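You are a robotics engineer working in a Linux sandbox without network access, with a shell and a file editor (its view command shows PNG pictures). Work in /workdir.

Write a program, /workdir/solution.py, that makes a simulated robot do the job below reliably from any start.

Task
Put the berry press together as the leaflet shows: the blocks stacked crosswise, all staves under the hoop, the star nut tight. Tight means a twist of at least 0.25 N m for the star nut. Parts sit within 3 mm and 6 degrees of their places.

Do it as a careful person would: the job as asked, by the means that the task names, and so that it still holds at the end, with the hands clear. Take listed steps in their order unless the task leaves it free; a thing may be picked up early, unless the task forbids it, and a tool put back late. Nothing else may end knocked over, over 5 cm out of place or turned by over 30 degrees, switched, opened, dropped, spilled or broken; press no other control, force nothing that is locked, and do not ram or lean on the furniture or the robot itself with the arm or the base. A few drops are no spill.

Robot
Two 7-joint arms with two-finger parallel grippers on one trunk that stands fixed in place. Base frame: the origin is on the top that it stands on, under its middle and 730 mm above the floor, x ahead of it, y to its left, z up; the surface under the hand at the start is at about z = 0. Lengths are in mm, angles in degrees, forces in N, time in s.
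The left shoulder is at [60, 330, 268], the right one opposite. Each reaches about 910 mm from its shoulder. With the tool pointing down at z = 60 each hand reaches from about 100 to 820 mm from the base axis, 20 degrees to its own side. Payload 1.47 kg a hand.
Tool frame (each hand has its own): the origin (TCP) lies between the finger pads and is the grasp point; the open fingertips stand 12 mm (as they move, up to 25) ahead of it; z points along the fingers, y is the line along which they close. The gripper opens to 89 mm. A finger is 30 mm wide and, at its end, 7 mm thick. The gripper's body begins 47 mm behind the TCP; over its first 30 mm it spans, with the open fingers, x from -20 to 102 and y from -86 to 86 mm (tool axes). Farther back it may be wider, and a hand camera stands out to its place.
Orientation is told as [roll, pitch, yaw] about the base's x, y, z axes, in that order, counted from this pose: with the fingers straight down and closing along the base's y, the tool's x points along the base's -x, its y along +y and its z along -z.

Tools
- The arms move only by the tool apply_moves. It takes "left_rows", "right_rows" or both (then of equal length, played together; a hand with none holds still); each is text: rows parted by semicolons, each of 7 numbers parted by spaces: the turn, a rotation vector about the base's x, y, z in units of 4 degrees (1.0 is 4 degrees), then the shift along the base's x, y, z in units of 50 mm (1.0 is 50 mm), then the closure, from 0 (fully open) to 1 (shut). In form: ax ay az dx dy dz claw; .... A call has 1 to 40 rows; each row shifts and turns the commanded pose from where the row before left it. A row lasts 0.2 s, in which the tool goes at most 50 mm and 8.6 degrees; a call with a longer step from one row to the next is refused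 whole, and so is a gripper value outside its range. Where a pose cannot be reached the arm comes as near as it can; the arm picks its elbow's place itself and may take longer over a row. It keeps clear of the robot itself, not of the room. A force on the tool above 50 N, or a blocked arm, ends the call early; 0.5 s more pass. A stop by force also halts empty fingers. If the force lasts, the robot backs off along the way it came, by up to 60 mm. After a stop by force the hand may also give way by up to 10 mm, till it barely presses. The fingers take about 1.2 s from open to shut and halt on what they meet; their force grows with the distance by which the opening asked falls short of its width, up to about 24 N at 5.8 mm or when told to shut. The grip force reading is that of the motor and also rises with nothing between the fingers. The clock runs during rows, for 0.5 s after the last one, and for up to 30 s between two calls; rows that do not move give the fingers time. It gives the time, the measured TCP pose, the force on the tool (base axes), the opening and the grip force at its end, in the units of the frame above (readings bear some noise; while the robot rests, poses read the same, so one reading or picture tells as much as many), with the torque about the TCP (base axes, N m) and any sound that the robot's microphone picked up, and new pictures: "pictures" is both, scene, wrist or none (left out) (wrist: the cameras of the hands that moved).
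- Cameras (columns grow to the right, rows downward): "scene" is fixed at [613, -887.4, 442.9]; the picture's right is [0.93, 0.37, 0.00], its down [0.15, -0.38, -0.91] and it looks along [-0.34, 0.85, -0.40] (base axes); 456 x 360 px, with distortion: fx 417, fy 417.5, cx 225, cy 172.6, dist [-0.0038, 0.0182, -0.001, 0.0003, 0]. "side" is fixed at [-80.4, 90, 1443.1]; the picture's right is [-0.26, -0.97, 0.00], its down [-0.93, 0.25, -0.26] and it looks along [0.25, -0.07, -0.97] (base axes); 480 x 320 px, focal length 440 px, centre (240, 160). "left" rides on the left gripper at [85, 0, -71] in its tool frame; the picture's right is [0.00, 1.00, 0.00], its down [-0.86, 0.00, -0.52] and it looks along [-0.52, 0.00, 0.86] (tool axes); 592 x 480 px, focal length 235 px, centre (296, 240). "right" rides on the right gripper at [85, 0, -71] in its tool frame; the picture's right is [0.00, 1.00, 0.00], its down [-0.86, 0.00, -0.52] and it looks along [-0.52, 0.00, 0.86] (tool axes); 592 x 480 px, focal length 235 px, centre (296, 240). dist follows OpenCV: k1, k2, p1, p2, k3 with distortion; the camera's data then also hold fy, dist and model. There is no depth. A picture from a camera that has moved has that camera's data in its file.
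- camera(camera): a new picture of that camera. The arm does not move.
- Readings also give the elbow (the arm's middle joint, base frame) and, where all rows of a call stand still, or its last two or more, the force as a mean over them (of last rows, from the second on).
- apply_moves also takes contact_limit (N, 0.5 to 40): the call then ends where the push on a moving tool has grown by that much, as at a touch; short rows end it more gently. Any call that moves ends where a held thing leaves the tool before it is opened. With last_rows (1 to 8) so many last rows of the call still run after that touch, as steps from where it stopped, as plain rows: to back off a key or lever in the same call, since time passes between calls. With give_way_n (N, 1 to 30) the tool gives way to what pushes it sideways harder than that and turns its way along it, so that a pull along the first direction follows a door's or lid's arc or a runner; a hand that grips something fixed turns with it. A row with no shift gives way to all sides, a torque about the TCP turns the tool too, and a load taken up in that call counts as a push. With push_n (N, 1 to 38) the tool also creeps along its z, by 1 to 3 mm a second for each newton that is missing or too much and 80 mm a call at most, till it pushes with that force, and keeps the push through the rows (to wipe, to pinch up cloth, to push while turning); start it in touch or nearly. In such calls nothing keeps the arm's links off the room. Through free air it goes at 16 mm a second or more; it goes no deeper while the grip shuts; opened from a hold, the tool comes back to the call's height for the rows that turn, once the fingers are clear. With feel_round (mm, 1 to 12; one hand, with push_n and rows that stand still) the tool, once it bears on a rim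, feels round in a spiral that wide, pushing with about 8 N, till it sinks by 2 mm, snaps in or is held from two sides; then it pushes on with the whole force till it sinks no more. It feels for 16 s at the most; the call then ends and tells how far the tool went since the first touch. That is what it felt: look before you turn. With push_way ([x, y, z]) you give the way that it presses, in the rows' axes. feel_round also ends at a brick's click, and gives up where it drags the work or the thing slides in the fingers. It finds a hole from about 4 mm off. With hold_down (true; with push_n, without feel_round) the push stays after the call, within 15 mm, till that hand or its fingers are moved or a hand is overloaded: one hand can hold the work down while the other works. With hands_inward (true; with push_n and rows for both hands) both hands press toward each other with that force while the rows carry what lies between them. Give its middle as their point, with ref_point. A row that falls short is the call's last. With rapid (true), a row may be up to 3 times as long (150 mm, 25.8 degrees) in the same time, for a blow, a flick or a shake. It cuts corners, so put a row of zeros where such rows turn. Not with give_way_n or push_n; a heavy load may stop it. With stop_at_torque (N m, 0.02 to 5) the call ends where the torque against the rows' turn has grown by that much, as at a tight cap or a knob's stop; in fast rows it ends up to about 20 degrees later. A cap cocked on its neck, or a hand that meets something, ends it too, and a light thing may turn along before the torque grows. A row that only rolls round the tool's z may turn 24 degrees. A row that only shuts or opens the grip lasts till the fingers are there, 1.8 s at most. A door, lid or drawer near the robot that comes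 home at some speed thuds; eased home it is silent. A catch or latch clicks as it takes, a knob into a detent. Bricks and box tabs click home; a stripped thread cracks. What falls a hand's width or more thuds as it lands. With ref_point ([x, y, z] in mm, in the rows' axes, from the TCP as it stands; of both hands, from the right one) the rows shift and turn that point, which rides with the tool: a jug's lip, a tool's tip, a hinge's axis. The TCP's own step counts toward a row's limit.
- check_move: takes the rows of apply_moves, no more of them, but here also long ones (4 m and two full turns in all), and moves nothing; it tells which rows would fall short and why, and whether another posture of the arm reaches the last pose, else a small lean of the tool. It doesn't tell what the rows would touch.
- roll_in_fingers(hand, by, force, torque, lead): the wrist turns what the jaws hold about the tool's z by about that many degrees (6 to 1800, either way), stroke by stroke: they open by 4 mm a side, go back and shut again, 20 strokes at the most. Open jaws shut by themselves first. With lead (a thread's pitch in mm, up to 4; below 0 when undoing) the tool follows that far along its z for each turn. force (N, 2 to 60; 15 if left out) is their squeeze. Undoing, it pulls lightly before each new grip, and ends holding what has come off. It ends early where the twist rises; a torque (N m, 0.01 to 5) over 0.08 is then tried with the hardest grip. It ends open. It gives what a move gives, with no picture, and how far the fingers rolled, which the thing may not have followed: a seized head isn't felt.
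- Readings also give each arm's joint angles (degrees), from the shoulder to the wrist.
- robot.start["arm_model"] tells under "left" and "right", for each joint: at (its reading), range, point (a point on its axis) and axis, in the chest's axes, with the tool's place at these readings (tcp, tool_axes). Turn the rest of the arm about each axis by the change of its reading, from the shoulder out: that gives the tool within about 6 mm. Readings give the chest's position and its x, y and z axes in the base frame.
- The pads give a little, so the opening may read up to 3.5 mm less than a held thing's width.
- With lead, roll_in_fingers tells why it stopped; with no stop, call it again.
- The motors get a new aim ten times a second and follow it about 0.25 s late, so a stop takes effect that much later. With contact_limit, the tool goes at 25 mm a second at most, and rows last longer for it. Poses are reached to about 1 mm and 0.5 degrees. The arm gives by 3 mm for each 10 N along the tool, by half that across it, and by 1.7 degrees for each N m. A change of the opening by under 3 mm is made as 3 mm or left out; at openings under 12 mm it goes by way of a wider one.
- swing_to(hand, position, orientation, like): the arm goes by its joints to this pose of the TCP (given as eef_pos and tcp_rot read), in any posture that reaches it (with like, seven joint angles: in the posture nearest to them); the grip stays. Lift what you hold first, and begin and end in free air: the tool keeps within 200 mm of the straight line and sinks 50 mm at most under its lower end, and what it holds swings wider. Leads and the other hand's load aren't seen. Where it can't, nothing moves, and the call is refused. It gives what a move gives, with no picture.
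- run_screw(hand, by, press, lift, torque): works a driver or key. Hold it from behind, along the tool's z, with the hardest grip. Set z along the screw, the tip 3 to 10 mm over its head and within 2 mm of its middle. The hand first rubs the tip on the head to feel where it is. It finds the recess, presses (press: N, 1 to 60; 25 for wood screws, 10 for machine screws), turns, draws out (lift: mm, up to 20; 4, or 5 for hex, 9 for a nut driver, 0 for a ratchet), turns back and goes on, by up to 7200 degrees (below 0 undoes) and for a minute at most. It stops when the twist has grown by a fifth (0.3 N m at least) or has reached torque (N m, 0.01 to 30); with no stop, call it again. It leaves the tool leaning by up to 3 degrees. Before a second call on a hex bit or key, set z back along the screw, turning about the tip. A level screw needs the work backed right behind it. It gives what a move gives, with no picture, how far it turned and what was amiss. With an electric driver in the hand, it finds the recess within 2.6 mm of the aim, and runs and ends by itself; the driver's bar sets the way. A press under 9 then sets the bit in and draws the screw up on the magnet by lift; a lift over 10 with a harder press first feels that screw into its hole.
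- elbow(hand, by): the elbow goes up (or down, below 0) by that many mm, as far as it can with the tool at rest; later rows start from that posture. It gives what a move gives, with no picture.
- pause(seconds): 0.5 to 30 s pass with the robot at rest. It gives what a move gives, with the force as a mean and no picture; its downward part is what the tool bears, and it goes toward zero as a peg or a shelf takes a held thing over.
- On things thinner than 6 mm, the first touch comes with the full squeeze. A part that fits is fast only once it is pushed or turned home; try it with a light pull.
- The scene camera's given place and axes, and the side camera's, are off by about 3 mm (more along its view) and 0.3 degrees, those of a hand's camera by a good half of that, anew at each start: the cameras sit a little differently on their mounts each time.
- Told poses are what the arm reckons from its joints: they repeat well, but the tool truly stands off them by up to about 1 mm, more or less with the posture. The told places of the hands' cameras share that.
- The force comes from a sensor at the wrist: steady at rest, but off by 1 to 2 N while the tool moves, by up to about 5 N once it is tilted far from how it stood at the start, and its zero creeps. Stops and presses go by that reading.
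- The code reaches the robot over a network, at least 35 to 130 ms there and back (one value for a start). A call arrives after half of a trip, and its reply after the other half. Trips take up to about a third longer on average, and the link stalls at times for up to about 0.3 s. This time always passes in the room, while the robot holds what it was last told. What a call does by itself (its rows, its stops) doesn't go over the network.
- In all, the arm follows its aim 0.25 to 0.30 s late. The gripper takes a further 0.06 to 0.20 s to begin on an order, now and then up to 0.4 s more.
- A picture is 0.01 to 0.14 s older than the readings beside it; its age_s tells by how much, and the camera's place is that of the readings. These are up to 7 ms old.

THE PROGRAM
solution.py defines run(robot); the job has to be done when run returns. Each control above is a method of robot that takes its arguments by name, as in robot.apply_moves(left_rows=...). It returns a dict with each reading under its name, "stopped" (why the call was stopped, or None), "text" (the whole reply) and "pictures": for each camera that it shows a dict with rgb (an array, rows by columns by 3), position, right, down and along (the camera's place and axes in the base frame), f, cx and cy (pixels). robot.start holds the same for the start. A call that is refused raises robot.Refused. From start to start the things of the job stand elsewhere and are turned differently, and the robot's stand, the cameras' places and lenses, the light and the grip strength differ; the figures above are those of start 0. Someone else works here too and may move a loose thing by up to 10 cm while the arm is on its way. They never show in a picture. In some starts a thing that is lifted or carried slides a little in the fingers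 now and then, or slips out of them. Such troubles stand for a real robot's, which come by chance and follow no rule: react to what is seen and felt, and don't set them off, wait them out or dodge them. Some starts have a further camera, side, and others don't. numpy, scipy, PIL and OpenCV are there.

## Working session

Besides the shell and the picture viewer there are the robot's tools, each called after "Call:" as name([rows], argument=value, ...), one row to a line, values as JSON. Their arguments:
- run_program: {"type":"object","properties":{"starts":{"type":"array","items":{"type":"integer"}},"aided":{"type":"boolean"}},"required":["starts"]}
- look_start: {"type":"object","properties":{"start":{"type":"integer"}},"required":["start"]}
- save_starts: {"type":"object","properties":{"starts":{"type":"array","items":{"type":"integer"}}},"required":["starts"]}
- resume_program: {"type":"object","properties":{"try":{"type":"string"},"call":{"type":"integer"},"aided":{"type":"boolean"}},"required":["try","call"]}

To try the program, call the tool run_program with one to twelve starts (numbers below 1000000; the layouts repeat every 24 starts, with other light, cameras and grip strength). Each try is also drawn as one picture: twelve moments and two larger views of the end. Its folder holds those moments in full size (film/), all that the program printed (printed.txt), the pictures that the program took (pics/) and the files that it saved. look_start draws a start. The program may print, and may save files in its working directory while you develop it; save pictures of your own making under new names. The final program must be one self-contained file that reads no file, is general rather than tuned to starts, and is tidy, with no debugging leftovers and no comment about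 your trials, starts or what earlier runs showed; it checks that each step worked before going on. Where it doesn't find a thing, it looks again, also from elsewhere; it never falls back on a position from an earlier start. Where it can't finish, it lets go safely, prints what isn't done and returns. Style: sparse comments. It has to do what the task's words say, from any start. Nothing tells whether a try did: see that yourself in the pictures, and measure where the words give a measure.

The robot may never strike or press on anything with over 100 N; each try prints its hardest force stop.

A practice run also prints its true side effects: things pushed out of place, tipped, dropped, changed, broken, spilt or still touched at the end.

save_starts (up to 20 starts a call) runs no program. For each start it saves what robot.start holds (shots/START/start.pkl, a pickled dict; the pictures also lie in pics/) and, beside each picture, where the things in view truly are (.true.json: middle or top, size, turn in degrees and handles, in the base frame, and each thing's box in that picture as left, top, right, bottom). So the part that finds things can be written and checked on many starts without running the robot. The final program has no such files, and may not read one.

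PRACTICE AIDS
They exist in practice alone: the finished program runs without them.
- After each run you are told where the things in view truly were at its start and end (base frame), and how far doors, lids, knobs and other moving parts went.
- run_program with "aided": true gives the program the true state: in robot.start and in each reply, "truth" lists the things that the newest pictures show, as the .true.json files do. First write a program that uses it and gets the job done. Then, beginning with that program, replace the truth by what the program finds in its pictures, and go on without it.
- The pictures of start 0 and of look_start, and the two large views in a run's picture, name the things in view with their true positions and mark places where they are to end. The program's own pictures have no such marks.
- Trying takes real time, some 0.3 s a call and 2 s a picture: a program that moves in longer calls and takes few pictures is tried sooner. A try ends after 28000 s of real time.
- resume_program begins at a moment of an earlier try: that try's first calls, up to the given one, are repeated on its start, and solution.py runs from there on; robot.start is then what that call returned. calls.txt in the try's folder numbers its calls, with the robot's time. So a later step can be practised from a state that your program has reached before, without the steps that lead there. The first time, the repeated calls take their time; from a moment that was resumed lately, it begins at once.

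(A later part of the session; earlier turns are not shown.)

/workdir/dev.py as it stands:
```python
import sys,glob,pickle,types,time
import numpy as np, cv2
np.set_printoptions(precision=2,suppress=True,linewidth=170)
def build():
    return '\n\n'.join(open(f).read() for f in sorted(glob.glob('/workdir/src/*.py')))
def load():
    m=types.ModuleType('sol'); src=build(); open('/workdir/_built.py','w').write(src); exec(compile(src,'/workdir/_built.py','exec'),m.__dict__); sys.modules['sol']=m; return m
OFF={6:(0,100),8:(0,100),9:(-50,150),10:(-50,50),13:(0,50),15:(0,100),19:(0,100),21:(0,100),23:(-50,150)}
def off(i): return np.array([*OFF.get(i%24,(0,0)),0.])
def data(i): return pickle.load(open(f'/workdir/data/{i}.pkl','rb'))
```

```bash
cd /workdir; cat src/f_plan.py
```

```text
# ---------------------------------------------------------------- grasps

class Grasp:
    """The hand's pose in a thing's frame. A final grasp may also set the thing into the press."""

    def __init__(self, pose, width, cost=0.0, final=True):
        self.pose, self.width, self.cost, self.final = pose, width, cost, final


def pinches(anchor, closing, tilts, depth, width, cost=0.0, final=True, down=-EZ):
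    """Grasps with the fingertips so deep past the anchor, leaning by each tilt."""
    for tilt in tilts:
        approach = turn(closing, tilt) @ down
        R = np.c_[np.cross(closing, approach), closing, approach]
        yield Grasp(hand_at(vec(*anchor) + depth * approach, R, width), width, cost, final)


def both_ways(*values):
    return sorted({sign * value for value in values for sign in (1, -1)})


def stave_grasps():
    yield from pinches((0, 0, 39), EY, [0], 11, 12)
    yield from pinches((0, 0, 39), EY, both_ways(12, 24), 11, 12, 2)
    for z, cost in ((28, 2), (12, 3), (40, 5)):
        yield from pinches((0, 0, z), EY, both_ways(30, 45, 60, 90), 4, 12, cost, False)
        yield from pinches((0, 0, z), EX, both_ways(0, 15, 30, 45), 4, 31, cost, False)
        for tilt in both_ways(30, 45, 60, 90):
            above = (13.5 * np.cos(np.radians(tilt)) - 3.5) * np.sign(tilt)
            yield from pinches((0, -above, z), EX, [tilt], 0, 31, cost + 1, False)


def block_grasps():
    for depth, cost in ((3, 0), (-2, 1.5)):
        yield from pinches((0, 0, 0), EX, both_ways(0, 15, 30, 45, 60), depth, 74, cost)
        for x in both_ways(0, 12, 24):
            yield from pinches((x, 0, 0), EY, both_ways(0, 15, 30, 45), depth, 22, cost + abs(x) / 8, abs(x) < 20)
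    for x, side in itertools.product(both_ways(0, 20), (1, -1)):
        yield from pinches((x, 0, 0), EZ, both_ways(0, 20, 40), -1, 26, 2, False, side * EY)


def plate_grasps():
    for side, closing in itertools.product((1, -1), (EY, -EY)):
        yield from pinches((28 * side, 25, 10), closing, [0], 0, 48.3)
        yield from pinches((28 * side, 25, 11), closing, [12 * side * closing[1]], 0, 48.3, 3)
        yield from pinches((0, 25.5, 10), closing, [20 * side], 0, 50, 1, False)


def nut_grasps():
    yield from pinches((0, 0, 32), EY, [0], 0, 44)
    for closing, width in ((EY, 44), (EX, 49.5)):
        yield from pinches((0, 0, 38), closing, both_ways(20, 30, 45, 60, 90), 9, width, 2, False)


def spins(step):
    return [Pose(R=turn(EZ, yaw)) for yaw in range(0, 360, step)]


def flips(height):
    return [Pose(), Pose(height * EZ, turn(EY, 180))]


GRASPS = {STRAINER: [*pinches((-2.6, 0, 12), EY, [30], 0, 21), *pinches((2.6, 0, 12), EY, [-30], 0, 21, 3)],
          DISC: [*pinches((0, 0, 2.5), EY, [0], 0, 58), *pinches((-6, 0, 7), EY, [20], 0, 58, 3), *pinches((6, 0, 7), EY, [-20], 0, 58, 3)],
          HOOP: [*pinches((0, 66, 2), EY, [0], 0, 23), *pinches((0, 66, 2), -EY, [0], 0, 23)],
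          PLATE: [*plate_grasps()], BLOCK: [*block_grasps()], STAVE: [*stave_grasps()], NUT: [*nut_grasps()]}
ROUND = (STRAINER, DISC, HOOP, NUT)
SPINS = {STRAINER: spins(15), PLATE: spins(360), BLOCK: spins(180), DISC: spins(15), STAVE: spins(180), HOOP: spins(12), NUT: spins(60)}
FLIPS = {PLATE: flips(16), BLOCK: flips(0), DISC: flips(10), STAVE: flips(0)}


def twins(thing):
    """All the poses in which the thing looks as it does."""
    return [thing.pose @ flip @ spin for flip in FLIPS.get(thing.shape, [Pose()]) for spin in SPINS[thing.shape]]


def misfit(thing, seat):
    """How far the thing is from a seat, in mm and in degrees."""
    pose = min(twins(thing), key=lambda twin: twin.gap(seat)[1])
    distance = norm(pose(thing.shape.middle) - seat(thing.shape.middle))
    return distance, angle(pose.R[:, 2], seat.R[:, 2]) if thing.shape in ROUND else pose.gap(seat)[1]


# ---------------------------------------------------------------- planning

NEAR, CRUISE = 50.0, 168.0
STEEPEST, STEEPEST_IN_PRESS = 63.0, 35.0


def backed_off(hand, by=NEAR):
    """The hand drawn back as steeply as the thing between its fingers allows."""
    return hand.shifted(by * unit(EZ - hand.R[:, 1] * hand.R[2, 1]))


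def raised(hand, carried=np.empty((0, 3))):
    """The hand lifted until it, and the points that it carries, pass over everything on the mat."""
    lowest = hand(np.r_[hand_corners(20).reshape(-1, 3), carried])[:, 2].min()
    return hand.shifted(EZ * max(0, CRUISE - lowest))


def hand_gap(points, hand, opening, offsets=np.zeros((1, 3))):
    """The least distance between the points and the hand, when that is shifted by each of the offsets."""
    middles, halves = hand_boxes(opening)
    points = points[norm(points[:, :2] - hand(vec(20, 0, -70))[:2]) < 170]
    local = hand.local(points - offsets[:, None]).reshape(-1, 3)
    low, high = (middles - halves).min(0) - 30, (middles + halves).max(0) + 30
    local = local[((local > low) & (local < high)).all(1)].astype(np.float32)
    gaps = [30.0]
    for middle, half in zip(middles.astype(np.float32), halves.astype(np.float32)):
        near = local[np.abs(local[:, 2] - middle[2]) < half[2] + min(gaps)]
        gaps.append(box_distance(near - middle, half).min(initial=30))
    return min(gaps)


def steepest(pose):
    return STEEPEST_IN_PRESS if isinstance(pose, Goal) else STEEPEST


def crowding(gap, margin):
    return 25 * max(0, 1 - gap / (6 + 2 * margin)) ** 2


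class Way:
    """A way down to a hand pose that has been checked for room."""

    def __init__(self, pose, grasp, cost):
        self.pose, self.grasp, self.cost = pose, grasp, cost
        self.hand = pose @ grasp.pose
        self.opening = self.gap = self.top = self.joints = None


class Move:
    def __init__(self, arm, thing, pick, put):
        self.arm, self.thing, self.pick, self.put = arm, thing, pick, put
        self.cost = pick.cost + pick.grasp.cost + put.cost


class Space:
    """What one arm has to keep clear of."""

    def __init__(self, arm, points, scene):
        self.arm, self.points, self.scene = arm, points, scene

    def tall(self):
        return cKDTree(self.points[self.points[:, 2] > 100])

    def ground_gap(self, hand, width):
        tip = reach(width)
        ends = [(x, y * (width / 2 + 3), tip - z) for x, z in ((-15, 4), (-12, 0), (0, 0), (12, 0), (15, 4)) for y in (-1, 1)]
        points = hand(np.r_[ends, hand_corners(width)[2:].reshape(-1, 3)])
        return (points[:, 2] - self.scene.ground(points)).min()

    def gap(self, hand, width, opening):
        """The room round the open hand on its way down, and round the fingers as they close."""
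        near = backed_off(hand)
        rise = np.arange(0, raised(near).t[2] - near.t[2] + 25, 25)
        offsets = np.r_[np.linspace(0, near.t - hand.t, 4, endpoint=False), near.t - hand.t + np.outer(rise, EZ)]
        return min(hand_gap(self.points, hand, opening, offsets), hand_gap(self.points, hand, width))

    def link_gap(self, joints):
        return self.tall.query(links(self.arm.chain.forward(joints)[2])[:, -8:])[0].min(1) - LINK_RADIUS

    def ways(self, poses, grasp, shape):
        """Those ways to these poses of a thing in which the hand points down enough."""
        ways = []
        for pose in poses:
            R = pose.R @ grasp.pose.R
            tilt = angle(R[:, 2], -EZ)
            if tilt < steepest(pose) and abs(R[2, 1]) < 0.45:
                way = Way(pose, grasp, tilt / 15 + (tilt / 50) ** 4 + 3 * max(0, -R[2, 0]) + 10 * abs(R[2, 1]))
                if self.ground_gap(way.hand, grasp.width) > 1.2 and not any(max(way.hand.gap(bad)) < 20 for bad in self.arm.shunned):
                    way.top = raised(backed_off(way.hand), grasp.pose.local(shape.skin))
                    ways.append(way)
        return ways

    def within_reach(self, ways):
        if not ways:
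            return []
        high, high_ok = self.arm.chain.solve([way.top for way in ways])
        low, low_ok = self.arm.chain.solve([way.hand for way in ways], high)
        gaps = self.link_gap(low)
        for way, joints, strain, gap in zip(ways, high, np.maximum(strains(high), strains(low)), gaps):
            way.joints = joints
            way.cost += strain + crowding(gap, 6)
        ok = high_ok & low_ok & (gaps > 0) & (np.abs(high - low).max(1) < 70) & (low[:, 3] < 171)
        return sorted(itertools.compress(ways, ok), key=lambda way: way.cost)

    def clear(self, way, widenings, margin):
        """Chooses how far to open the fingers and adds the cost of that; false if there is no room."""
        best = np.inf
        for extra, cost in widenings:
            if cost < best:
                opening = min(FULL_OPENING, way.grasp.width + extra)
                gap = self.gap(way.hand, way.grasp.width, opening)
                if gap >= margin and cost + crowding(gap, margin) < best:
                    best, way.opening, way.gap = cost + crowding(gap, margin), opening, gap
        way.cost += best
        return np.isfinite(best)


def strains(joints):
    """A cost for postures near a joint's end, at full stretch or with the wrist straight."""
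    q = np.abs(joints)
    excess = np.c_[(q[:, 6] - 120) / 25, (q[:, 4] - 100) / 30, (q[:, 3] - 158) / 5, (60 - q[:, 3]) / 12, (30 - joints[:, 5]) / 10]
    return np.sum(np.maximum(excess, 0) ** 2, 1) + q[:, 6] / 180 + q[:, 0] / 90


PICK_WIDENINGS = ((22, 0), (15, 1), (9, 5))
PUT_WIDENINGS = ((12, 0), (7, 1))


def best_put(space, shape, grasp, goals, margin):
    best = None
    for way in space.within_reach(space.ways(goals, grasp, shape)):
        if best and way.cost > best.cost - 1:
            break
        if space.clear(way, PUT_WIDENINGS, margin) and (not best or way.cost < best.cost):
            best = way
    return best


def best_move(space, thing, goals, grasps, margin, put_margin, limit):
    """The cheapest way for this arm to take the thing to one of the goals, if there is one under the limit."""
    poses, best, puts = twins(thing), None, {}
    grasps = [g for g in grasps if any((goal.R @ g.pose.R)[2, 2] < -np.cos(np.radians(steepest(goal))) for goal in goals)]
    picks = [way for grasp in grasps for way in space.ways(poses, grasp, thing.shape)]
    for pick in sorted(space.within_reach(picks), key=lambda way: way.cost + way.grasp.cost):
        grasp = pick.grasp
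        if pick.cost + grasp.cost + min((put.cost for put in puts.values() if put), default=0) > limit:
            break
        if puts.get(grasp, True) and space.clear(pick, PICK_WIDENINGS, margin) and pick.cost + grasp.cost < limit:
            if grasp not in puts:
                puts[grasp] = best_put(space, thing.shape, grasp, goals, put_margin)
            if puts[grasp] and pick.cost + grasp.cost + puts[grasp].cost < limit:
                best = Move(space.arm, thing, pick, puts[grasp])
                limit = best.cost - 0.5
    return best


def lying(R):
    """The nearest turn in which one of the thing's axes is upright."""
    k = np.abs(R[2]).argmax()
    axis = R[:, k] * np.sign(R[2, k])
    return turn(np.cross(axis, EZ), angle(axis, EZ)) @ R


def upright(thing):
    return max(twin.R[2, 2] for twin in twins(thing)) > 0.9


def resting(shape, spot, R):
    """The poses in which a shape that is turned by R, and then about the vertical, rests on a spot."""
    lift = spot - R @ shape.middle
    lift[2] = spot[2] - (shape.skin @ R[2]).min()
    return [Pose(lift, R).turned(turn(EZ, yaw), spot) for yaw in range(0, 360, 30)]


class Planner:
    """Chooses the next thing to carry, and how."""

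    def __init__(self, arms, scene):
        self.arms, self.scene = arms, scene

    def space(self, arm, without=()):
        other, = (a for a in self.arms if a is not arm)
        skins = [thing.skin for thing in self.scene.things if thing not in without]
        return Space(arm, np.concatenate(skins + [other.home_skin]), self.scene)

    def spots(self, thing):
        """Free places on the mat, the roomiest and nearest first."""
        grid = self.scene.mat.pose(vec(*itertools.product(range(-120, 131, 10), range(-380, 381, 10), [MAT])))
        others = [t for t in self.scene.things if t is not thing and t.shape is not UNDERLAY]
        taken = np.concatenate([t.skin for t in others] + [[t.middle for t in others]])
        room = cKDTree(taken[:, :2]).query(grid[:, :2])[0] - np.abs(thing.shape.skin[:, :2]).max()
        liking = np.minimum(room, 65) - norm(grid - thing.middle) / 40
        liking[room < 10] = -np.inf
        spots = []
        while len(spots) < 6 and np.isfinite(liking.max()):
            spots.append(grid[liking.argmax()])
            liking[norm(grid - spots[-1]) < 100] = -np.inf
        return spots

    def covering(self, thing, without=()):
        """The loose things that lie over this one."""
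        points = thing.pose(thing.shape.core)
        return [other for other in self.scene.parts if other is not thing and other not in without
                and hidden(points + 300 * EZ, points, [other]).any()]

    def cheapest(self, things, goals, grasps, margins, without=()):
        best = None
        for thing in things:
            if self.covering(thing, without):
                continue
            for arm in sorted(self.arms, key=lambda arm: -arm.side * thing.middle[1]):
                space = self.space(arm, [thing, *without])
                best = best_move(space, thing, goals, grasps, *margins, best.cost - 0.5 if best else np.inf) or best
            if best and best.cost < 7:
                break
        return best

    def to_seat(self, things, goals, margin, without=()):
        grasps = [grasp for grasp in GRASPS[things[0].shape] if grasp.final]
        return self.cheapest(things, goals, grasps, (margin, 0.3), without)

    def aside(self, thing, margin, turns, goals=(), without=()):
        """A move to a free place; with goals, to one from which the thing can go on toward them."""
        for R in turns:
            for spot in self.spots(thing):
                poses = resting(thing.shape, spot, R)
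                for _ in range(3):
                    move = self.cheapest([thing], poses, GRASPS[thing.shape], (margin, 3), without)
                    if not move:
                        break
                    if not goals or self.goes_on(thing, move.put.pose, goals, without):
                        return move
                    poses = [pose for pose in poses if pose.gap(move.put.pose)[1] > 40]
        return None

    def goes_on(self, thing, pose, goals, without):
        real, thing.pose = thing.pose, pose
        move = self.to_seat([thing], goals, 3, without) if upright(thing) else self.aside(thing, 3, [np.eye(3)], (), without)
        thing.pose = real
        return move and move.cost < 25

    @staticmethod
    def turns(thing):
        """The ways to put the thing down: upright, as it lies, or halfway round if it is upside down."""
        R = lying(thing.pose.R)
        if upright(thing):
            return [np.eye(3)]
        return [np.eye(3), turn(EY, 90) if R[2, 2] < -0.9 else R]

    def next_move(self, things, goals, margin):
        """A move to a seat, or else one that makes it possible."""
        move = self.to_seat(things, goals, margin)
        if move and move.cost < 16:
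            return move
        for thing in sorted(things, key=lambda thing: -thing.skin[:, 2].max()):
            if not upright(thing) and thing.moves < 6:
                turning = self.aside(thing, margin, [np.eye(3)], goals)
                if turning and (not move or turning.cost < move.cost):
                    return turning
        for thing in things:
            move = move or thing.moves < 6 and self.make_room(thing, goals, margin)
        return move

    def make_room(self, thing, goals, margin, depth=2):
        """A move that puts the thing aside, or one of those that stand in the way of that."""
        move = self.aside(thing, margin, self.turns(thing), goals)
        if move or not depth:
            return move
        neighbours = sorted((t for t in self.scene.parts if t is not thing and not t.seat and t.moves < 4),
                            key=lambda t: norm(t.middle - thing.middle))[:5]
        for without in [[t] for t in neighbours] + [neighbours + self.covering(thing)]:
            wanted = goals and self.to_seat([thing], goals, margin, without)
            wanted = wanted or self.aside(thing, margin, self.turns(thing), (), without)
            for blocker in self.blockers(wanted, margin) if wanted else ():
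                move = self.make_room(blocker, (), margin, depth - 1)
                if move:
                    return move
        return None

    def blockers(self, move, margin):
        ways = (move.pick, move.put)
        return self.covering(move.thing) + [
            thing for thing in self.scene.parts if thing is not move.thing and not thing.seat
            and any(Space(move.arm, thing.skin, self.scene).gap(w.hand, w.grasp.width, w.opening) < margin + 3 for w in ways)]

    def clear_press(self, intruders, stage, margin):
        """A move that takes a stray part in the press to its seat, or out."""
        for thing in intruders:
            move = len(intruders) == 1 and thing.shape is stage.shape and self.to_seat([thing], self.scene.goals(stage), margin)
            move = move or self.aside(thing, margin, self.turns(thing))
            if move:
                return move
        return None

    def put_down(self, arm, goals):
        """A way to put the load down as it now sits in the fingers: at one of the goals, or aside, or back where it lay."""
        thing, space = arm.load, self.space(arm, [arm.load])
        grasp = Grasp(arm.hold.inv(), arm.width + 1)
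        places = [resting(thing.shape, spot, R) for R in [np.eye(3), lying(thing.pose.R)] for spot in self.spots(thing)]
        for poses in [goals] + places:
            way = best_put(space, thing.shape, grasp, poses, 0.3)
            if way:
                return way
        return arm.taken
```

```bash
cd /workdir; cat src/i_watch.py
```

```text
# ---------------------------------------------------------------- keeping watch

def station(x, y, pitch, yaw=0.0):
    R = hand_down(yaw, pitch)
    return Pose(vec(x, y, 330) - R @ CAMERA, R)


def stations(rows, ys, yaw):
    """A round of places to look from, there and back along the rows, on either side."""
    return [station(x, side * y, pitch, side * yaw) for side in (1, -1)
            for k, (x, pitch) in enumerate(rows) for y in ys[::(-1) ** k]]


ROUNDS = [stations(((240, 35), (400, 12), (520, 25)), (410, 270, 130), 0),
          stations(((200, 40), (330, 30), (480, 15)), (480, 340, 200, 50), -30),
          stations(((280, 50), (420, -10)), (450, 300, 150, 20), 35)]
CALIBRATING_SIGHTS = (330, 0, 20), (230, 5, 30), (240, 35, -50), (230, 20, -110), (230, 10, 110), (320, 20, -60)
CHECKING_SIGHTS = (235, 25, -10), (235, 25, -90), (235, 25, -170), (235, -25, -90), (225, 0, -90)
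TABLE = vec(-90, -600), vec(800, 600)
PRESS_FLOORS = 32, 43, 55, 81, 105

SLID = vec(4, 4, 0.15, 0.01, 0.01, 4)
NUDGED = vec(2, 2, 0.4, 0.6, 0.6, 2)
STANDING = vec(3, 3, 0.6, 0.2, 0.2, 0.6)
LOOSE = vec(3, 3, 3, 4, 4, 4)
HELD = vec(0.6, 0.4, 0.5, 0.15, 0.2, 0.7)
SLIPPED = vec(6, 0.8, 6, 2, 8, 3)
SLIDES = np.arange(-1, 24, 0.75)


def there(thing, doubt=1.0):
    return thing.score > doubt * (0.21 if thing.shape is NUT else 0.32)


class Watch:
    """Finds the things and keeps the scene up to date."""

    def __init__(self, arms, scene, pilot):
        self.arms, self.scene, self.pilot = arms, scene, pilot
        self.reported = set()

    def others(self, thing):
        return [other for other in self.scene.things if other is not thing]

    def tour(self, poses, arm=None):
        views = []
        for pose in poses:
            looker = arm or self.arms[int(pose.t[1] < 0)]
            if hand_gap(self.pilot.planner.space(looker).points, pose, FULL_OPENING) > 8 and self.pilot.visit(looker, raised(pose)):
                if looker.opening < FULL_OPENING - 5:
                    looker.grip(FULL_OPENING)
                if pose.t[2] < looker.aim.t[2] - 3:
                    looker.go(pose, contact_limit=8)
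                views.append(looker.look())
        return views

    def round_press(self, arm, sights, height):
        """Views of the press, each from a distance, a slant and a bearing."""
        poses = []
        for distance, slant, bearing in sights:
            R = hand_down(bearing * arm.side, 23 - slant)
            eye = self.scene.press.pose(height * EZ) - distance * turn(EZ, bearing * arm.side) @ turn(EY, -slant) @ -EZ
            poses.append(Pose(eye - R @ CAMERA, R))
        return self.tour(poses, arm)

    def press_views(self, arm=None):
        arm = arm or self.arms[int(self.scene.press.pose.t[1] < 0)]
        return self.round_press(arm, CHECKING_SIGHTS, 85)

    def survey(self):
        scene, views = self.scene, []
        for poses in ROUNDS:
            views += self.tour(poses)
            search = Search(views, TABLE)
            scene.things += self.find_press(search) if scene.missing(PRESS) else []
            scene.things += search.find(UNDERLAY, 1, scene.things) if scene.missing(UNDERLAY) else []
            if not scene.missing(PRESS) and not scene.missing(UNDERLAY):
                break
        else:
            raise Trouble('the press was not found')
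        close = [view for arm in self.arms[::-1] for view in self.round_press(arm, CALIBRATING_SIGHTS, RING_TOP)]
        calibrate([scene.press], views + close, [], [LEVEL])
        balance(views, scene.mat)
        found = self.search(self.over_table(views))
        things = [thing for thing in scene.things if thing.shape is not STAND]
        scene.shift_press(scene.press.pose)
        scene.mat.pose.t[2] = 0
        calibrate(things, views + close, scene.things, [SLIDING if t.shape in (PRESS, UNDERLAY) else ANY for t in things])
        for thing in found:
            self.settle(thing, views)
        if not self.complete():
            self.find_missing(rounds=ROUNDS[1:], views=views)

    def find_press(self, search):
        """The press, turned so that its spout matches too."""
        found = search.find(PRESS, 1, self.scene.all(STAND))
        rivals = [Thing(PRESS, press.pose @ spin) for press in found for spin in spins(36)]
        for rival in rivals:
            fit(rival, search.views, (), LEVEL, (4, 3, 2))
        return sorted(rivals, key=lambda rival: rival.score)[-1:]

    def complete(self):
        return not any(self.scene.missing(shape) for shape in (RACK, BOARD, *PARTS))

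    def over_table(self, views):
        middle = self.scene.mat.pose.t[:2]
        return Search(views, (middle - (400, 480), middle + (345, 480)))

    def over_press(self, views):
        middle = self.scene.press.pose.t[:2]
        return Search(views, (middle - 125, middle + 125), PRESS_FLOORS)

    def search(self, search, shapes=(RACK, BOARD, *PARTS)):
        """Adds the missing things that the search turns up."""
        scene, count = self.scene, len(self.scene.things)
        for shape in shapes:
            if scene.missing(shape) and len(search.views) > 2:
                scene.things += search.find(shape, scene.missing(shape), scene.things)
        return scene.things[count:]

    def settle(self, thing, views):
        """Refines the pose, and lays the thing level if it looks so."""
        others = self.others(thing)
        fit(thing, views, others, LOOSE, (3, 2, 2))
        if thing.shape is BLOCK:
            polish(thing, views, others)
        sunk = (self.scene.ground(thing.skin, 4) - thing.skin[:, 2]).max()
        if sunk > 0.5:
            thing.pose = thing.pose.shifted(EZ * (sunk - 0.5))
            fit(thing, views, others, SLID, (3, 2, 2))
        righting = lying(thing.pose.R) @ thing.pose.R.T
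        thing.level = False
        if norm(rotvec(righting)) < 5:
            rival = Thing(thing.shape, thing.pose.turned(righting, thing.middle))
            drop = rival.skin[:, 2].min() - self.scene.ground(rival.skin).max()
            rival.pose = rival.pose.shifted(-EZ * drop * (abs(drop) < 4))
            fit(rival, views, others, SLID, (3, 2, 2))
            if rival.score > thing.score - 0.025:
                thing.pose, thing.score, thing.level = rival.pose, rival.score, True

    def gone(self, things, views, doubt=1.0):
        """Those of the things that these views should show, and don't."""
        gone = []
        for thing in things:
            near = [view for view in views if norm(view.pose.t - thing.middle) < 400]
            if near and not thing.seat and thing.shape not in (STAND, UNDERLAY, BOARD):
                probe = Thing(thing.shape, thing.pose)
                match = fit(probe, near, self.others(thing), NUDGED, (3, 2, 2))
                if match.coverage > 0.3 and not there(probe, doubt):
                    gone.append(thing)
        return gone

    def confirm(self, arm, view):
        """Makes sure that nothing under the hand has been moved."""
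        if arm.load:
            view.mask(arm.load.skin)
        near = [thing for thing in self.scene.parts if thing is not arm.load and (thing, thing.moves) not in self.reported
                and norm((thing.middle - arm.pose.t)[:2]) < 200]
        gone = self.gone(near, [view], 0.7)
        if gone:
            self.reported.update((thing, thing.moves) for thing in gone)
            raise Lost(gone)

    def refine(self, thing, views):
        before = thing.pose
        fit(thing, views, self.scene.things, SLID if thing.level else NUDGED, (6, 5, 4, 3, 2, 2))
        if not there(thing):
            thing.pose = before
            raise Lost([thing])

    def review(self, thing, views):
        """Refines the pose, also if the thing has tilted; false if it is not there."""
        others, rival = self.others(thing), Thing(thing.shape, thing.pose)
        fit(thing, views, others, SLID if thing.level else NUDGED, (5, 4, 3, 2, 2))
        fit(rival, views, others, ANY, (8, 8, 6, 4, 3, 2, 2))
        if rival.score > max(thing.score + 0.12, 0.45) and max(misfit(rival, thing.pose)) > 3.5:
            thing.pose, thing.score, thing.level = rival.pose, rival.score, False
        return there(thing, 0.8)

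    def refine_press(self, views):
        """The pose of the press as these views show it."""
        press = self.scene.press
        probe = Thing(PRESS, press.pose)
        fit(probe, views, self.others(press), STANDING, (5, 4, 3, 2, 2))
        if not there(probe):
            raise Lost([press])
        self.scene.shift_press(probe.pose)
        return probe.pose

    def follow_load(self, arm, view):
        """Finds how the load sits in the fingers, also after it has slid."""
        thing, tool = arm.load, view.tool
        others, start = self.others(thing), thing.pose

        def held(pose, spread=HELD):
            probe = Thing(thing.shape, pose)
            return fit(probe, [view], others, spread, (6, 5, 4, 3, 2, 2), tool.R)

        best = firm = held(start)
        downs, gain = (-EZ, -tool.R @ arm.taken.hand.R[2]), 0.12
        for down in downs[:1 + (angle(*downs) > 8)] if len(firm.index) else ():
            slides = [Match(Thing(thing.shape, start.shifted(depth * down)), [view], others) for depth in SLIDES]
            scores = vec(*(slide.measure(2).score_along(down) if len(slide.index) else 0 for slide in slides))
            unmoved = max(0.42, firm.score_along(down), *scores[SLIDES < 3.5])
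            for k in np.argsort(-scores * (SLIDES > 3.5))[:3]:
                slid = held(slides[k].thing.pose)
                better = slid.score_along(down) - unmoved if len(slid.index) else 0
                if better > gain and slid.score > firm.score - 0.02:
                    best, gain = slid, better
        if not there(best.thing, 0.7):
            pads = tool(EZ * (reach(arm.opening) - 10))
            slips = [start.turned(turn(tool.R[:, 1], a), pads).shifted(tool.R @ vec(x, 0, z))
                     for x in range(-12, 13, 2) for z in range(-6, 22, 3) for a in range(-30, 31, 3)]
            scores = rough_scores([view], thing.shape, np.array([p.t for p in slips]), np.array([p.R for p in slips]))
            slipped = max((held(slips[k], SLIPPED) for k in np.argsort(-scores)[:6]), key=lambda match: match.thing.score)
            best = slipped if slipped.thing.score > 0.45 else best
        thing.pose, thing.score = best.thing.pose, best.thing.score
        arm.hold = tool.inv() @ thing.pose

    def audit(self, views):
        """Checks the parts that lie open in the press, and looks there for missing ones."""
        scene = self.scene
        press = self.refine_press(views)
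        for thing in scene.exposed():
            if len(Match(thing, views, scene.things).index) > 60 and not self.review(thing, views):
                scene.things.remove(thing)
        for thing in self.search(self.over_press(views), PARTS):
            self.settle(thing, views)
        scene.assign_seats(press)

    def find_missing(self, places=(), rounds=ROUNDS, views=()):
        """Looks for what has moved or is missing: near these places first, then all over, then from elsewhere."""
        scene, tours, views = self.scene, list(rounds), list(views)
        if len(places):
            near = [pose for pose in tours[0] if norm(np.array(places)[:, :2] - pose(CAMERA)[:2]).min() < 250]
            tours[:1] = near, [pose for pose in tours[0] if pose not in near]
        for k, poses in enumerate(tours):
            views += self.tour(poses)
            gone = self.gone(scene.things, views)
            for press in self.find_press(Search(views, TABLE)) if scene.press in gone else ():
                scene.shift_press(press.pose)
            scene.things = [thing for thing in scene.things if thing not in gone or thing.shape is PRESS]
            doubted = [thing for thing in scene.parts if not thing.seat and any(norm(place - thing.middle) < 60 for place in places)]
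            for thing in doubted + self.search(self.over_table(views)):
                self.settle(thing, views)
            by_press = any(norm((place - scene.press.pose.t)[:2]) < 170 for place in places)
            if not k and (by_press or not self.complete()):
                self.audit(self.press_views())
            if self.complete():
                return
```

```bash
cd /workdir; cat src/j_job.py; cat harness.py
```

```text
# ---------------------------------------------------------------- the job

PATIENCE = 20
TIGHT, PITCH = 0.45, 1.75
PECKS = np.r_[[vec(0, 0, 0)], polar(1.4, (0, 180, 90, 270)), polar(2.8, (0, 180)), polar(2, (45, 135, 225, 315)), polar(2.8, (90, 270))]


class Job:
    def __init__(self, robot):
        self.robot, self.scene = robot, Scene()
        self.arms = [Arm(robot, name) for name in HANDS]
        self.planner = Planner(self.arms, self.scene)
        self.pilot = Pilot(self.planner)
        self.watch = Watch(self.arms, self.scene, self.pilot)
        self.doubts, self.tries, self.tight = [], 0, False

    def work(self):
        self.watch.survey()
        attempts = collections.Counter()
        while self.scene.undone():
            progress = sum(bool(thing.seat) for thing in self.scene.parts)
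            attempts[progress] += 1
            if attempts[progress] > PATIENCE:
                raise Trouble(f'no headway with the {self.scene.undone()[0].name}')
            try:
                self.recover()
                if self.scene.undone():
                    self.step(self.scene.undone()[0])
            except Lost as lost:
                self.doubts.append(lost.things)
            except Trouble:
                pass

    def let_go(self):
        """Puts down what is still held and takes the hands away."""
        for arm in self.arms:
            for _ in range(3):
                with contextlib.suppress(Trouble):
                    if arm.load and not arm.empty:
                        self.put(arm, self.planner.put_down(arm, []))
        for arm in self.arms:
            with contextlib.suppress(Trouble):
                self.pilot.park(arm)

    def recover(self):
        """Notes what has slipped out of a hand, and finds what is no longer where it was."""
        for arm in self.arms:
            if arm.load:
                arm.grip(0)
                if arm.empty:
                    self.doubts.append([arm.load])
                    self.scene.things.remove(arm.load)
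                    arm.load = None
        if self.doubts and not any(arm.load for arm in self.arms):
            self.watch.find_missing([thing.middle for things in self.doubts for thing in things])
            self.doubts.clear()

    def step(self, stage):
        for arm in self.arms:
            if arm.load:
                self.tries += 1
                wanted = arm.load.shape is stage.shape and self.tries < 4 and not self.doubts and not self.scene.intruders(arm.load)
                return self.put(arm, self.planner.put_down(arm, self.scene.goals(stage) if wanted else []))
        move, self.tries = self.plan(stage), 0
        self.pick(move)
        self.put(move.arm, move.put)

    def plan(self, stage):
        scene, planner = self.scene, self.planner
        things = [thing for thing in scene.all(stage.shape) if not thing.seat]
        if not things:
            raise Lost([])
        intruders = scene.intruders()
        for margin in (3, 1, -1):
            if intruders:
                move = planner.clear_press(intruders, stage, margin)
            else:
                move = planner.next_move(things, scene.goals(stage), margin)
            if move:
                return move
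        for arm in self.arms:
            arm.shunned.clear()
        raise Lost(intruders or things)

    def pick(self, move):
        arm, thing, way = move.arm, move.thing, move.pick
        width = way.grasp.width
        thing.pose = way.pose
        self.pilot.make_way(arm)
        arm.grip(way.opening)
        with arm.trying(way.hand):
            self.pilot.fly(arm, way.top, way.joints)
            if not arm.reaches(backed_off(way.hand), way.hand):
                raise Trouble(f'the {thing.shape.name} is out of reach this way')
        views = [arm.look()]
        self.watch.confirm(arm, views[0])
        with arm.trying(way.hand):
            arm.go(backed_off(way.hand), contact_limit=8)
            views.append(arm.look())
            self.watch.refine(thing, views)
            hand = thing.pose @ way.grasp.pose
            if self.planner.space(arm, [thing]).gap(hand, width, way.opening) < min(0, way.gap - 1):
                raise Trouble(f'no room for the fingers at the {thing.shape.name}')
            arm.move(backed_off(hand, 35), backed_off(hand, 10), hand, pace=(5, 5, 2.5), contact_limit=4)
            if arm.pose.gap(hand)[0] > 3:
                raise Lost([thing])
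            arm.grip(0)
            if not -5 < arm.opening - width < 3:
                arm.grip(way.opening)
                raise Lost([thing])
        arm.load, arm.hold, arm.width, arm.taken = thing, arm.pose.inv() @ thing.pose, arm.opening, way
        arm.hold.t[1] = way.grasp.pose.inv().t[1]
        thing.seat, thing.moves = None, thing.moves + 1
        near = backed_off(arm.aim)
        arm.go(backed_off(arm.aim, 24), near, raised(near, arm.carried), pace=(6, 15, 25))

    def put(self, arm, way):
        thing, stage, seat = arm.load, ASIDE, None
        if isinstance(way.pose, Goal):
            stage, seat = way.pose.stage, way.pose.seat
        screwed = seat and thing.shape is NUT
        way = wound_back(arm, way) if screwed else way
        with arm.trying(way.hand):
            self.pilot.fly(arm, way.top, way.joints)
            if not arm.reaches(way.hand):
                raise Trouble(f'the {thing.shape.name} cannot be put down this way')
        target = self.line_up(arm, way, stage)
        self.lower(arm, target, stage)
        if seat and not stage.guided:
            self.trim(arm, target)
        if screwed:
            self.screw_on(arm, seat)
        else:
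            self.release(arm, way, target)
            self.check(arm, thing, seat)

    def line_up(self, arm, way, stage):
        """Brings the load over its place by sight, and gives the pose that it is to have there."""
        thing, target = arm.load, way.pose.shifted(-EZ * stage.drop)
        in_press = self.scene.press.pose.inv() @ target
        space = self.planner.space(arm, [thing])
        for look in range(4):
            view = arm.look()
            self.watch.follow_load(arm, view)
            if stage is not ASIDE:
                target = self.watch.refine_press([view]) @ in_press
            elif not look and not self.doubts:
                self.watch.confirm(arm, view)
            hand = target @ arm.hold.inv()
            lowest = hand.shifted(EZ * stage.drop)
            if max(lowest.gap(way.hand)) > 2.5:
                if min(space.gap(lowest, way.grasp.width, way.opening), space.ground_gap(lowest, way.grasp.width)) < 0:
                    raise Trouble(f'the {thing.shape.name} has slid in the fingers')
            hover = hand.shifted(EZ * stage.hover)
            error = max(arm.aim.gap(hover))
            if error > 0.3:
                arm.go(hover, contact_limit=8)
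            if error < 2:
                break
        return target

    def lower(self, arm, target, stage):
        """Feels the load down into its place, trying all round where it catches on an edge."""
        tare, start = arm.force, arm.aim
        floor = start.t[2] - (arm.load.pose.t[2] - target.t[2]) - 25
        touches = []
        for peck in PECKS @ turn(EZ, heading(start.R[:, 0])).T:
            if touches:
                arm.go(*(Pose((*xy, max(touches) + 2.5), start.R) for xy in (arm.aim.t[:2], (start.t + peck)[:2])), pace=3)
            for _ in range(4):
                self.touch_down(arm, floor, 7 if touches and stage.guided else 3.5)
                side = (arm.force - tare) * (1, 1, 0)
                if norm(side) > 1.5:
                    arm.shift(unit(side) * min(1.5, norm(side) / 5))
                if arm.load.pose.t[2] - target.t[2] < stage.drop:
                    return
                touches.append(arm.pose.t[2])
                if touches[-1] > min(touches[:-1], default=np.inf) - 1 and norm(side) < 1.5:
                    break
            if not stage.guided:
                return
        raise Trouble(f'the {arm.load.shape.name} does not go in')

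    @staticmethod
    def touch_down(arm, floor, force=3.5):
        arm.shift(EZ * (floor - arm.aim.t[2]), pace=1.3, contact_limit=force)
        if arm.empty:
            raise Trouble(f'the {arm.load.shape.name} has slipped out')

    def trim(self, arm, target):
        """Sets the load down anew as long as the hand has come down beside its aim."""
        for _ in range(3):
            error = (target.t - arm.load.pose.t) * (1, 1, 0)
            if norm(error) < 0.8:
                return
            arm.move(arm.aim.shifted(2 * EZ), arm.aim.shifted(2 * EZ + 0.8 * error), pace=2, contact_limit=5)
            self.touch_down(arm, arm.aim.t[2] - 8)

    @staticmethod
    def release(arm, way, target):
        thing, arm.load = arm.load, None
        thing.pose, thing.level = Pose((*thing.pose.t[:2], target.t[2]), target.R), True
        arm.grip(way.opening)
        arm.go(backed_off(arm.aim, 24), backed_off(arm.aim), pace=(6, 13))

    def check(self, arm, thing, seat):
        """Looks how the thing has come to lie; from all round, if it is not plainly in its seat."""
        views, released = [arm.look()], thing.pose
        if self.watch.review(thing, views) and thing.level:
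            if not seat or np.less(misfit(thing, self.watch.refine_press(views) @ seat), GOOD_FIT).all():
                thing.seat = seat
                return
        thing.pose, thing.level = released, True
        if seat:
            self.watch.audit(self.watch.press_views(arm))
        if not seat or not self.watch.complete():
            raise Lost([thing])

    def screw_on(self, arm, seat):
        """Starts the nut on the thread, runs it down and makes sure that it has come to bear."""
        nut, home = arm.load, self.scene.press.pose @ seat
        arm.move(*(arm.aim.turned(turn(EZ, -by), nut.pose.t) for by in (90, 180, 270)), push_n=4, stop_at_torque=0.3)
        held_at = arm.pose.t[2]
        arm.shift(EZ * 5, pace=1, contact_limit=4)
        if arm.empty or arm.pose.t[2] > held_at + 3:
            raise Trouble('the star nut did not take the thread')
        arm.load, nut.pose, nut.seat = None, home, seat
        for _ in range(3):
            for _ in range(6):
                arm.roll(900, torque=TIGHT, lead=PITCH)
                if 'rose to the torque' in (arm.stopped or '') or 'shut on nothing' in (arm.stopped or ''):
                    break
            tight, grip = 'rose to the torque' in (arm.stopped or ''), arm.aim
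            excess = self.feel_top(arm, home.t[2] + NUT_HEIGHT)
            if excess < -10:
                nut.seat = None
                raise Lost([nut])
            self.tight = tight and excess < 4
            if self.tight:
                return
            arm.grip(70)
            arm.go(grip, pace=3, contact_limit=8)
            if tight:
                arm.roll(-360, torque=2 * TIGHT, lead=-PITCH)
        arm.go(backed_off(arm.aim), pace=8)

    @staticmethod
    def feel_top(arm, height):
        """Touches what is under the hand with shut fingers, and tells how far that stands above a height."""
        arm.go(backed_off(arm.aim), pace=8)
        above = arm.aim
        arm.grip(0)
        arm.shift(EZ * (height - 12 + reach(0) - above.t[2]), pace=1.3, contact_limit=3)
        excess = arm.pose.t[2] - reach(0) - height
        arm.go(above, pace=8)
        return excess


def wound_back(arm, way):
    """The same way with the wrist turned back, so that it has nearly a whole turn ahead."""
    sense = np.sign(arm.chain.forward(way.joints[None])[3][0, 6, 2])
    back = 150 - sense * way.joints[6]
    spin = turn(EZ, back), way.pose.t
    wound = Way(way.pose.turned(*spin), way.grasp, way.cost)
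    wound.opening, wound.top, wound.joints = way.opening, way.top.turned(*spin), way.joints + sense * back * np.eye(7)[6]
    return wound


ASIDE = Stage('aside', None, [], 12, 0, guided=False)


def run(robot):
    job = Job(robot)
    try:
        job.work()
    except Trouble as trouble:
        print(f'Stopped: {trouble}.')
    job.let_go()
    undone = [stage.name for stage in job.scene.undone()] + ['tightening the star nut'] * (not job.tight)
    print('Not done: ' + ', '.join(undone) if undone else 'The press is put together and the star nut is tight.')
import os
os.environ.setdefault('OMP_NUM_THREADS','1')
import sys; sys.path.insert(0,'/workdir')
import dev,pickle,cv2,time,traceback,functools,numpy as np
cv2.setNumThreads(1)
S=dev.load(); globals().update({k:v for k,v in S.__dict__.items() if not k.startswith('__')})
open('built.py','w').write(dev.build())
LOG=open('log.txt','w'); T0=time.time(); ST=dict(n=0,t=0,truth={},pic=0,rt=0,job=None,view=None)
os.makedirs('ov',exist_ok=True)
def log(*a): print('%4d %5.0f %4.0f'%(ST['n'],ST['t'],time.time()-T0),*a,file=LOG,flush=True)
NAME={'round strainer':STRAINER,'half pressing plate':PLATE,'press block':BLOCK,'red thrust disc':DISC,'basket stave':STAVE}
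def f1(v): return '('+' '.join('%.1f'%x for x in np.ravel(v))+')'
def desc(t):
    R=t.pose.R; return '%s %s y%.1f t%.1f sc%.2f%s'%(t.shape.name,f1(t.middle),heading(R[:,0]),angle(R[:,2],EZ),t.score,'L' if t.level else '')
def err(t):
    L=[k for k in ST['truth'] if NAME.get(k['name']) is t.shape]
    if not L: return ''
    k=min(L,key=lambda k:norm(np.array(k['centre'])-t.middle)); e=t.middle-k['centre']
    if norm(e)>25: return ''
    return 'ERR%s true y%s t%s'%(f1(e),k['yaw'],k['tilt'])
class Proxy:
    def __init__(s,r): s.r=r; s.start=r.start; s.Refused=r.Refused
    def __getattr__(s,name):
        f=getattr(s.r,name)
        def call(**k):
            t=time.time(); ST['n']+=1
            try: r=f(**k)
            except s.r.Refused as e:
                log('   REFUSED',name,str(e)[:200]); raise
            ST['rt']+=time.time()-t; ST['t']=r.get('time',ST['t'])
            if name=='camera': ST['truth']=r.get('truth',[])
            hand=k.get('hand') or k.get('camera') or ('left' if 'left_rows' in k else 'right')
            if name=='check_move':
                if 'every row is in reach' not in r['text']: log('   CHECK',r['text'][:300])
            elif name!='camera':
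                log('      .',name[:5],hand[0],f1(r[hand+'_eef_pos']),f1(r[hand+'_tcp_rot']),'F',f1(r[hand+'_wrist_force']),'op',r[hand+'_opening'],'j7 %.0f'%r[hand+'_joint angles'][6],(r.get('stopped') or '').replace('the force on the tool changed by as much as was asked','TOUCH').split('; the commanded')[0][:160])
                snd=[v for kk,v in r.items() if 'sound' in kk or 'heard' in kk]
                if snd: log('   SOUND',snd)
            return r
        return call
COL={'stave':(0,255,0),'block':(255,255,0),'base':(0,255,255)}
def overlay(view,tag,things=None):
    allt=ST['job'].scene.things; s=2
    im=cv2.resize(view.rgb[...,::-1],None,fx=s,fy=s,interpolation=cv2.INTER_CUBIC)
    for t in things or allt:
        if not len(t.shape.points): continue
        m=Match(t,[view],allt)
        for u,v in view.project(t.pose(t.shape.points[m.index])):
            cv2.circle(im,(int(((u+.5)*s-.5)*16),int(((v+.5)*s-.5)*16)),16,COL.get(t.shape.name,(255,0,255)),-1,cv2.LINE_AA,4)
    cv2.imwrite('ov/%04d_%s.jpg'%(view.n,tag),im,[1,88])
def dump(tag):
    J=ST['job']
    d=dict(things=[(t.shape.name,t.pose.t,t.pose.R,t.score,t.level,t.moves,[(i,j) for i,st in enumerate(STAGES) for j,q in enumerate(st.seats) if q is t.seat]) for t in J.scene.things],
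        arms=[dict(error=a.mount.error.copy(),white=a.mount.white,claw=a.claw,aim=(a.aim.t,a.aim.R),load=J.scene.things.index(a.load) if a.load in J.scene.things else None,hold=a.hold and (a.hold.t,a.hold.R),width=a.width) for a in J.arms],start={k:v for k,v in J.robot.start.items() if k!='pictures'})
    pickle.dump(d,open('ov/%04d_%s.state'%(ST['n'],tag),'wb'))
def wrap(cls,name,before=None,after=None):
    raw=cls.__dict__[name]; static=isinstance(raw,staticmethod); f=raw.__func__ if static else raw
    def g(*a,**k):
        c=before(*a,**k) if before else None
        try: r=f(*a,**k)
        except Trouble as e:
            if after: after(c,e,*a,**k)
            raise
        if after: after(c,r,*a,**k)
        return r
    setattr(cls,name,staticmethod(g) if static else g)
def a_look(c,v,arm):
    v.n=ST['n']; ST['view']=v
    pickle.dump(dict(jpg=cv2.imencode('.png',v.rgb)[1],told=(v.told.t,v.told.R),f=v.f,centre=v.centre,tool=(v.tool.t,v.tool.R),opening=arm.opening,hand=arm.name,error=arm.mount.error.copy(),white=arm.mount.white,truth=ST['truth'],hold=arm.load and (arm.load.shape.name,arm.hold.t,arm.hold.R,arm.taken.hand.R),things=[(t.shape.name,t.pose.t,t.pose.R,t.level,bool(t.seat)) for t in ST['job'].scene.things]),open('ov/%04d.view'%v.n,'wb'))
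wrap(Arm,'look',after=a_look)
def a_survey(c,r,w,*a,**k):
    log('SURVEY',r or '',[f1(a.mount.error*[1,1,1,10,10,10]) for a in w.arms],'missing',[(s.name,w.scene.missing(s)) for s in (RACK,BOARD,*PARTS) if w.scene.missing(s)])
    for t in w.scene.things[1:]:
        if t not in c: log('    ',desc(t),err(t))
wrap(Watch,'survey',lambda w:[],a_survey)
wrap(Watch,'find_missing',lambda w,*a,**k:(log('FIND',a and a[0]),list(w.scene.things))[1],a_survey)
def a_gone(c,r,w,things,views,*a):
    if r: log('  GONE',[desc(t) for t in r]); overlay(views[-1],'gone')
wrap(Watch,'gone',after=a_gone)
def a_refine(c,r,w,t,views):
    log('   refine',desc(t),'moved',f1(t.pose.t-c.t),'%.1f'%c.gap(t.pose)[1],err(t),r or ''); overlay(views[-1],'refine',[t])
wrap(Watch,'refine',lambda w,t,v:t.pose,a_refine)
wrap(Watch,'review',lambda w,t,v:t.pose,a_refine)
wrap(Watch,'audit',lambda w,v:log('AUDIT',len(v)),lambda c,r,w,v:[log('    ',desc(t),'seat' if t.seat else 'LOOSE',err(t),r or '') for t in w.scene.parts if norm((t.middle-w.scene.press.pose.t)[:2])<110 and not t.seat])
def a_press(c,r,w,views): log('   press moved',f1(w.scene.press.pose.t-c.t),'%.2f'%c.gap(w.scene.press.pose)[1],r if isinstance(r,Exception) else f1(np.r_[r.t,rotvec(r.R)]))
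wrap(Watch,'refine_press',lambda w,v:w.scene.press.pose,a_press)
def a_load(c,r,w,arm,view):
    d=arm.hold@c.inv(); t=arm.load
    log('   load',desc(t),'in hand',f1(arm.hold(t.shape.middle)-c(t.shape.middle)),f1(rotvec(d.R)),err(t)); overlay(view,'load',[t,w.scene.press])
wrap(Watch,'follow_load',lambda w,arm,v:arm.hold,a_load)
def a_plan(c,m,j,st):
    if isinstance(m,Exception): return log('PLAN failed',st.name,m)
    log('PLAN',st.name,'%.1fs'%(time.time()-c),desc(m.thing),m.arm.name,'final' if isinstance(m.put.pose,Goal) else 'ASIDE','to',f1(m.put.pose.t),'gap %.1f %.1f'%(m.pick.gap,m.put.gap),'cost %.1f %.1f %.1f'%(m.pick.cost,m.pick.grasp.cost,m.put.cost),'w',m.pick.grasp.width,'op',m.pick.opening,m.put.opening,'tilt %d %d'%(angle(m.pick.hand.R[:,2],-EZ),angle(m.put.hand.R[:,2],-EZ)))
wrap(Job,'plan',lambda j,st:(dump('plan'),time.time())[1],a_plan)
def a_lower(c,r,j,arm,target,stage): log('  LOWER',r or '','calls',ST['n']-c[0],'height %.1f'%(arm.load.pose.t[2]-target.t[2]),'side',f1((arm.aim.t-c[1])[:2]))
wrap(Job,'lower',lambda j,arm,*a:(ST['n'],arm.aim.t),a_lower)
def a_check(c,r,j,arm,t,seat):
    log('  CHECK',desc(t),'seated' if t.seat else 'NOT SEATED' if seat else 'aside',f1(misfit(t,j.scene.press.pose@seat)) if seat else '',err(t),r or '')
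wrap(Job,'check',after=a_check)
class Abort(Exception): pass
def b_step(j,st):
    n=sum(bool(t.seat) for t in j.scene.parts); ST['best']=max(ST.get('best',0),n); ST.setdefault('cnt',collections.Counter())[n]+=1
    if n<ST['best']-ST.get('back',2) or ST['cnt'][n]>ST.get('limit',9) or n>=ST.get('upto',99): raise Abort('%d seated, best %d'%(n,ST['best']))
wrap(Job,'step',b_step,lambda c,r,*a:r and log('TROUBLE',r))
wrap(Job,'recover',after=lambda c,r,*a:r and log('TROUBLE in recover',r))
wrap(Planner,'put_down',lambda p,arm,goals:log('  REPLAN put',len(goals)))
def b_roll(*a,**k):
    if ST.get('noroll'): raise Abort('nut engaged')
wrap(Arm,'roll',b_roll)
wrap(Job,'feel_top',after=lambda c,r,*a:log('  NUT TOP',r))
AIM=open('aim.txt','w')
wrap(Arm,'move',after=lambda c,r,a,*p,**k:print(ST['n'],a.name,int(r is True),int('contact_limit' in k),int(bool(a.load)),*np.round(np.r_[a.aim.t,a.pose.t-a.aim.t,rotvec(a.pose.R@a.aim.R.T)],2),file=AIM,flush=True))
wrap(Job,'trim',lambda j,arm,t:(ST['n'],arm.load.pose.t-t.t),lambda c,r,j,arm,t:log('  TRIM',ST['n']-c[0],f1(c[1]),f1(arm.load.pose.t-t.t)))
init=Job.__init__
def init2(s,r): init(s,r); ST['job']=s
Job.__init__=init2
SH={s.name:s for s in (STAND,PRESS,UNDERLAY,RACK,BOARD,HOOP,STRAINER,DISC,PLATE,NUT,BLOCK,STAVE)}
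def restore(J,d):
    J.scene.things[:]=[]
    for n,t,R,sc,lv,mv,seat in d['things']:
        k=Thing(SH[n],Pose(t,Rotation.from_matrix(R).as_matrix()),sc); k.level,k.moves=lv,mv; k.seat=STAGES[seat[0][0]].seats[seat[0][1]] if seat else None; J.scene.things.append(k)
    J.scene.shift_press(J.scene.press.pose)
    for k in J.scene.things:
        if k.seat and 'snap' in ST: k.pose=J.scene.press.pose@k.seat
    for a,e in zip(J.arms,d['arms']):
        a.mount.error,a.mount.white,a.claw,a.aim,a.width=e['error'],e['white'],e['claw'],Pose(*e['aim']),e['width']
        a.aim=a.pose if max(a.aim.gap(a.pose))>3 else a.aim
        if e['load'] is not None: a.load,a.hold=J.scene.things[e['load']],Pose(*e['hold'])
def main(robot,state=None):
    robot=Proxy(robot)
    if state:
        d=pickle.load(open(state,'rb')); robot.start={**d['start'],**robot.start}; ST['n']=int(os.path.basename(state)[:4])
        Watch.survey=lambda w:restore(ST['job'],d)
    try: S.run(robot)
    except Abort as e:
        log('ABORT',e); print('ABORT',e)
    except Exception:
        log('CRASH',traceback.format_exc()); print('CRASH')
    log('END','undone',[s.name for s in ST['job'].scene.undone()],'robot time %.0f'%ST['rt'])
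```

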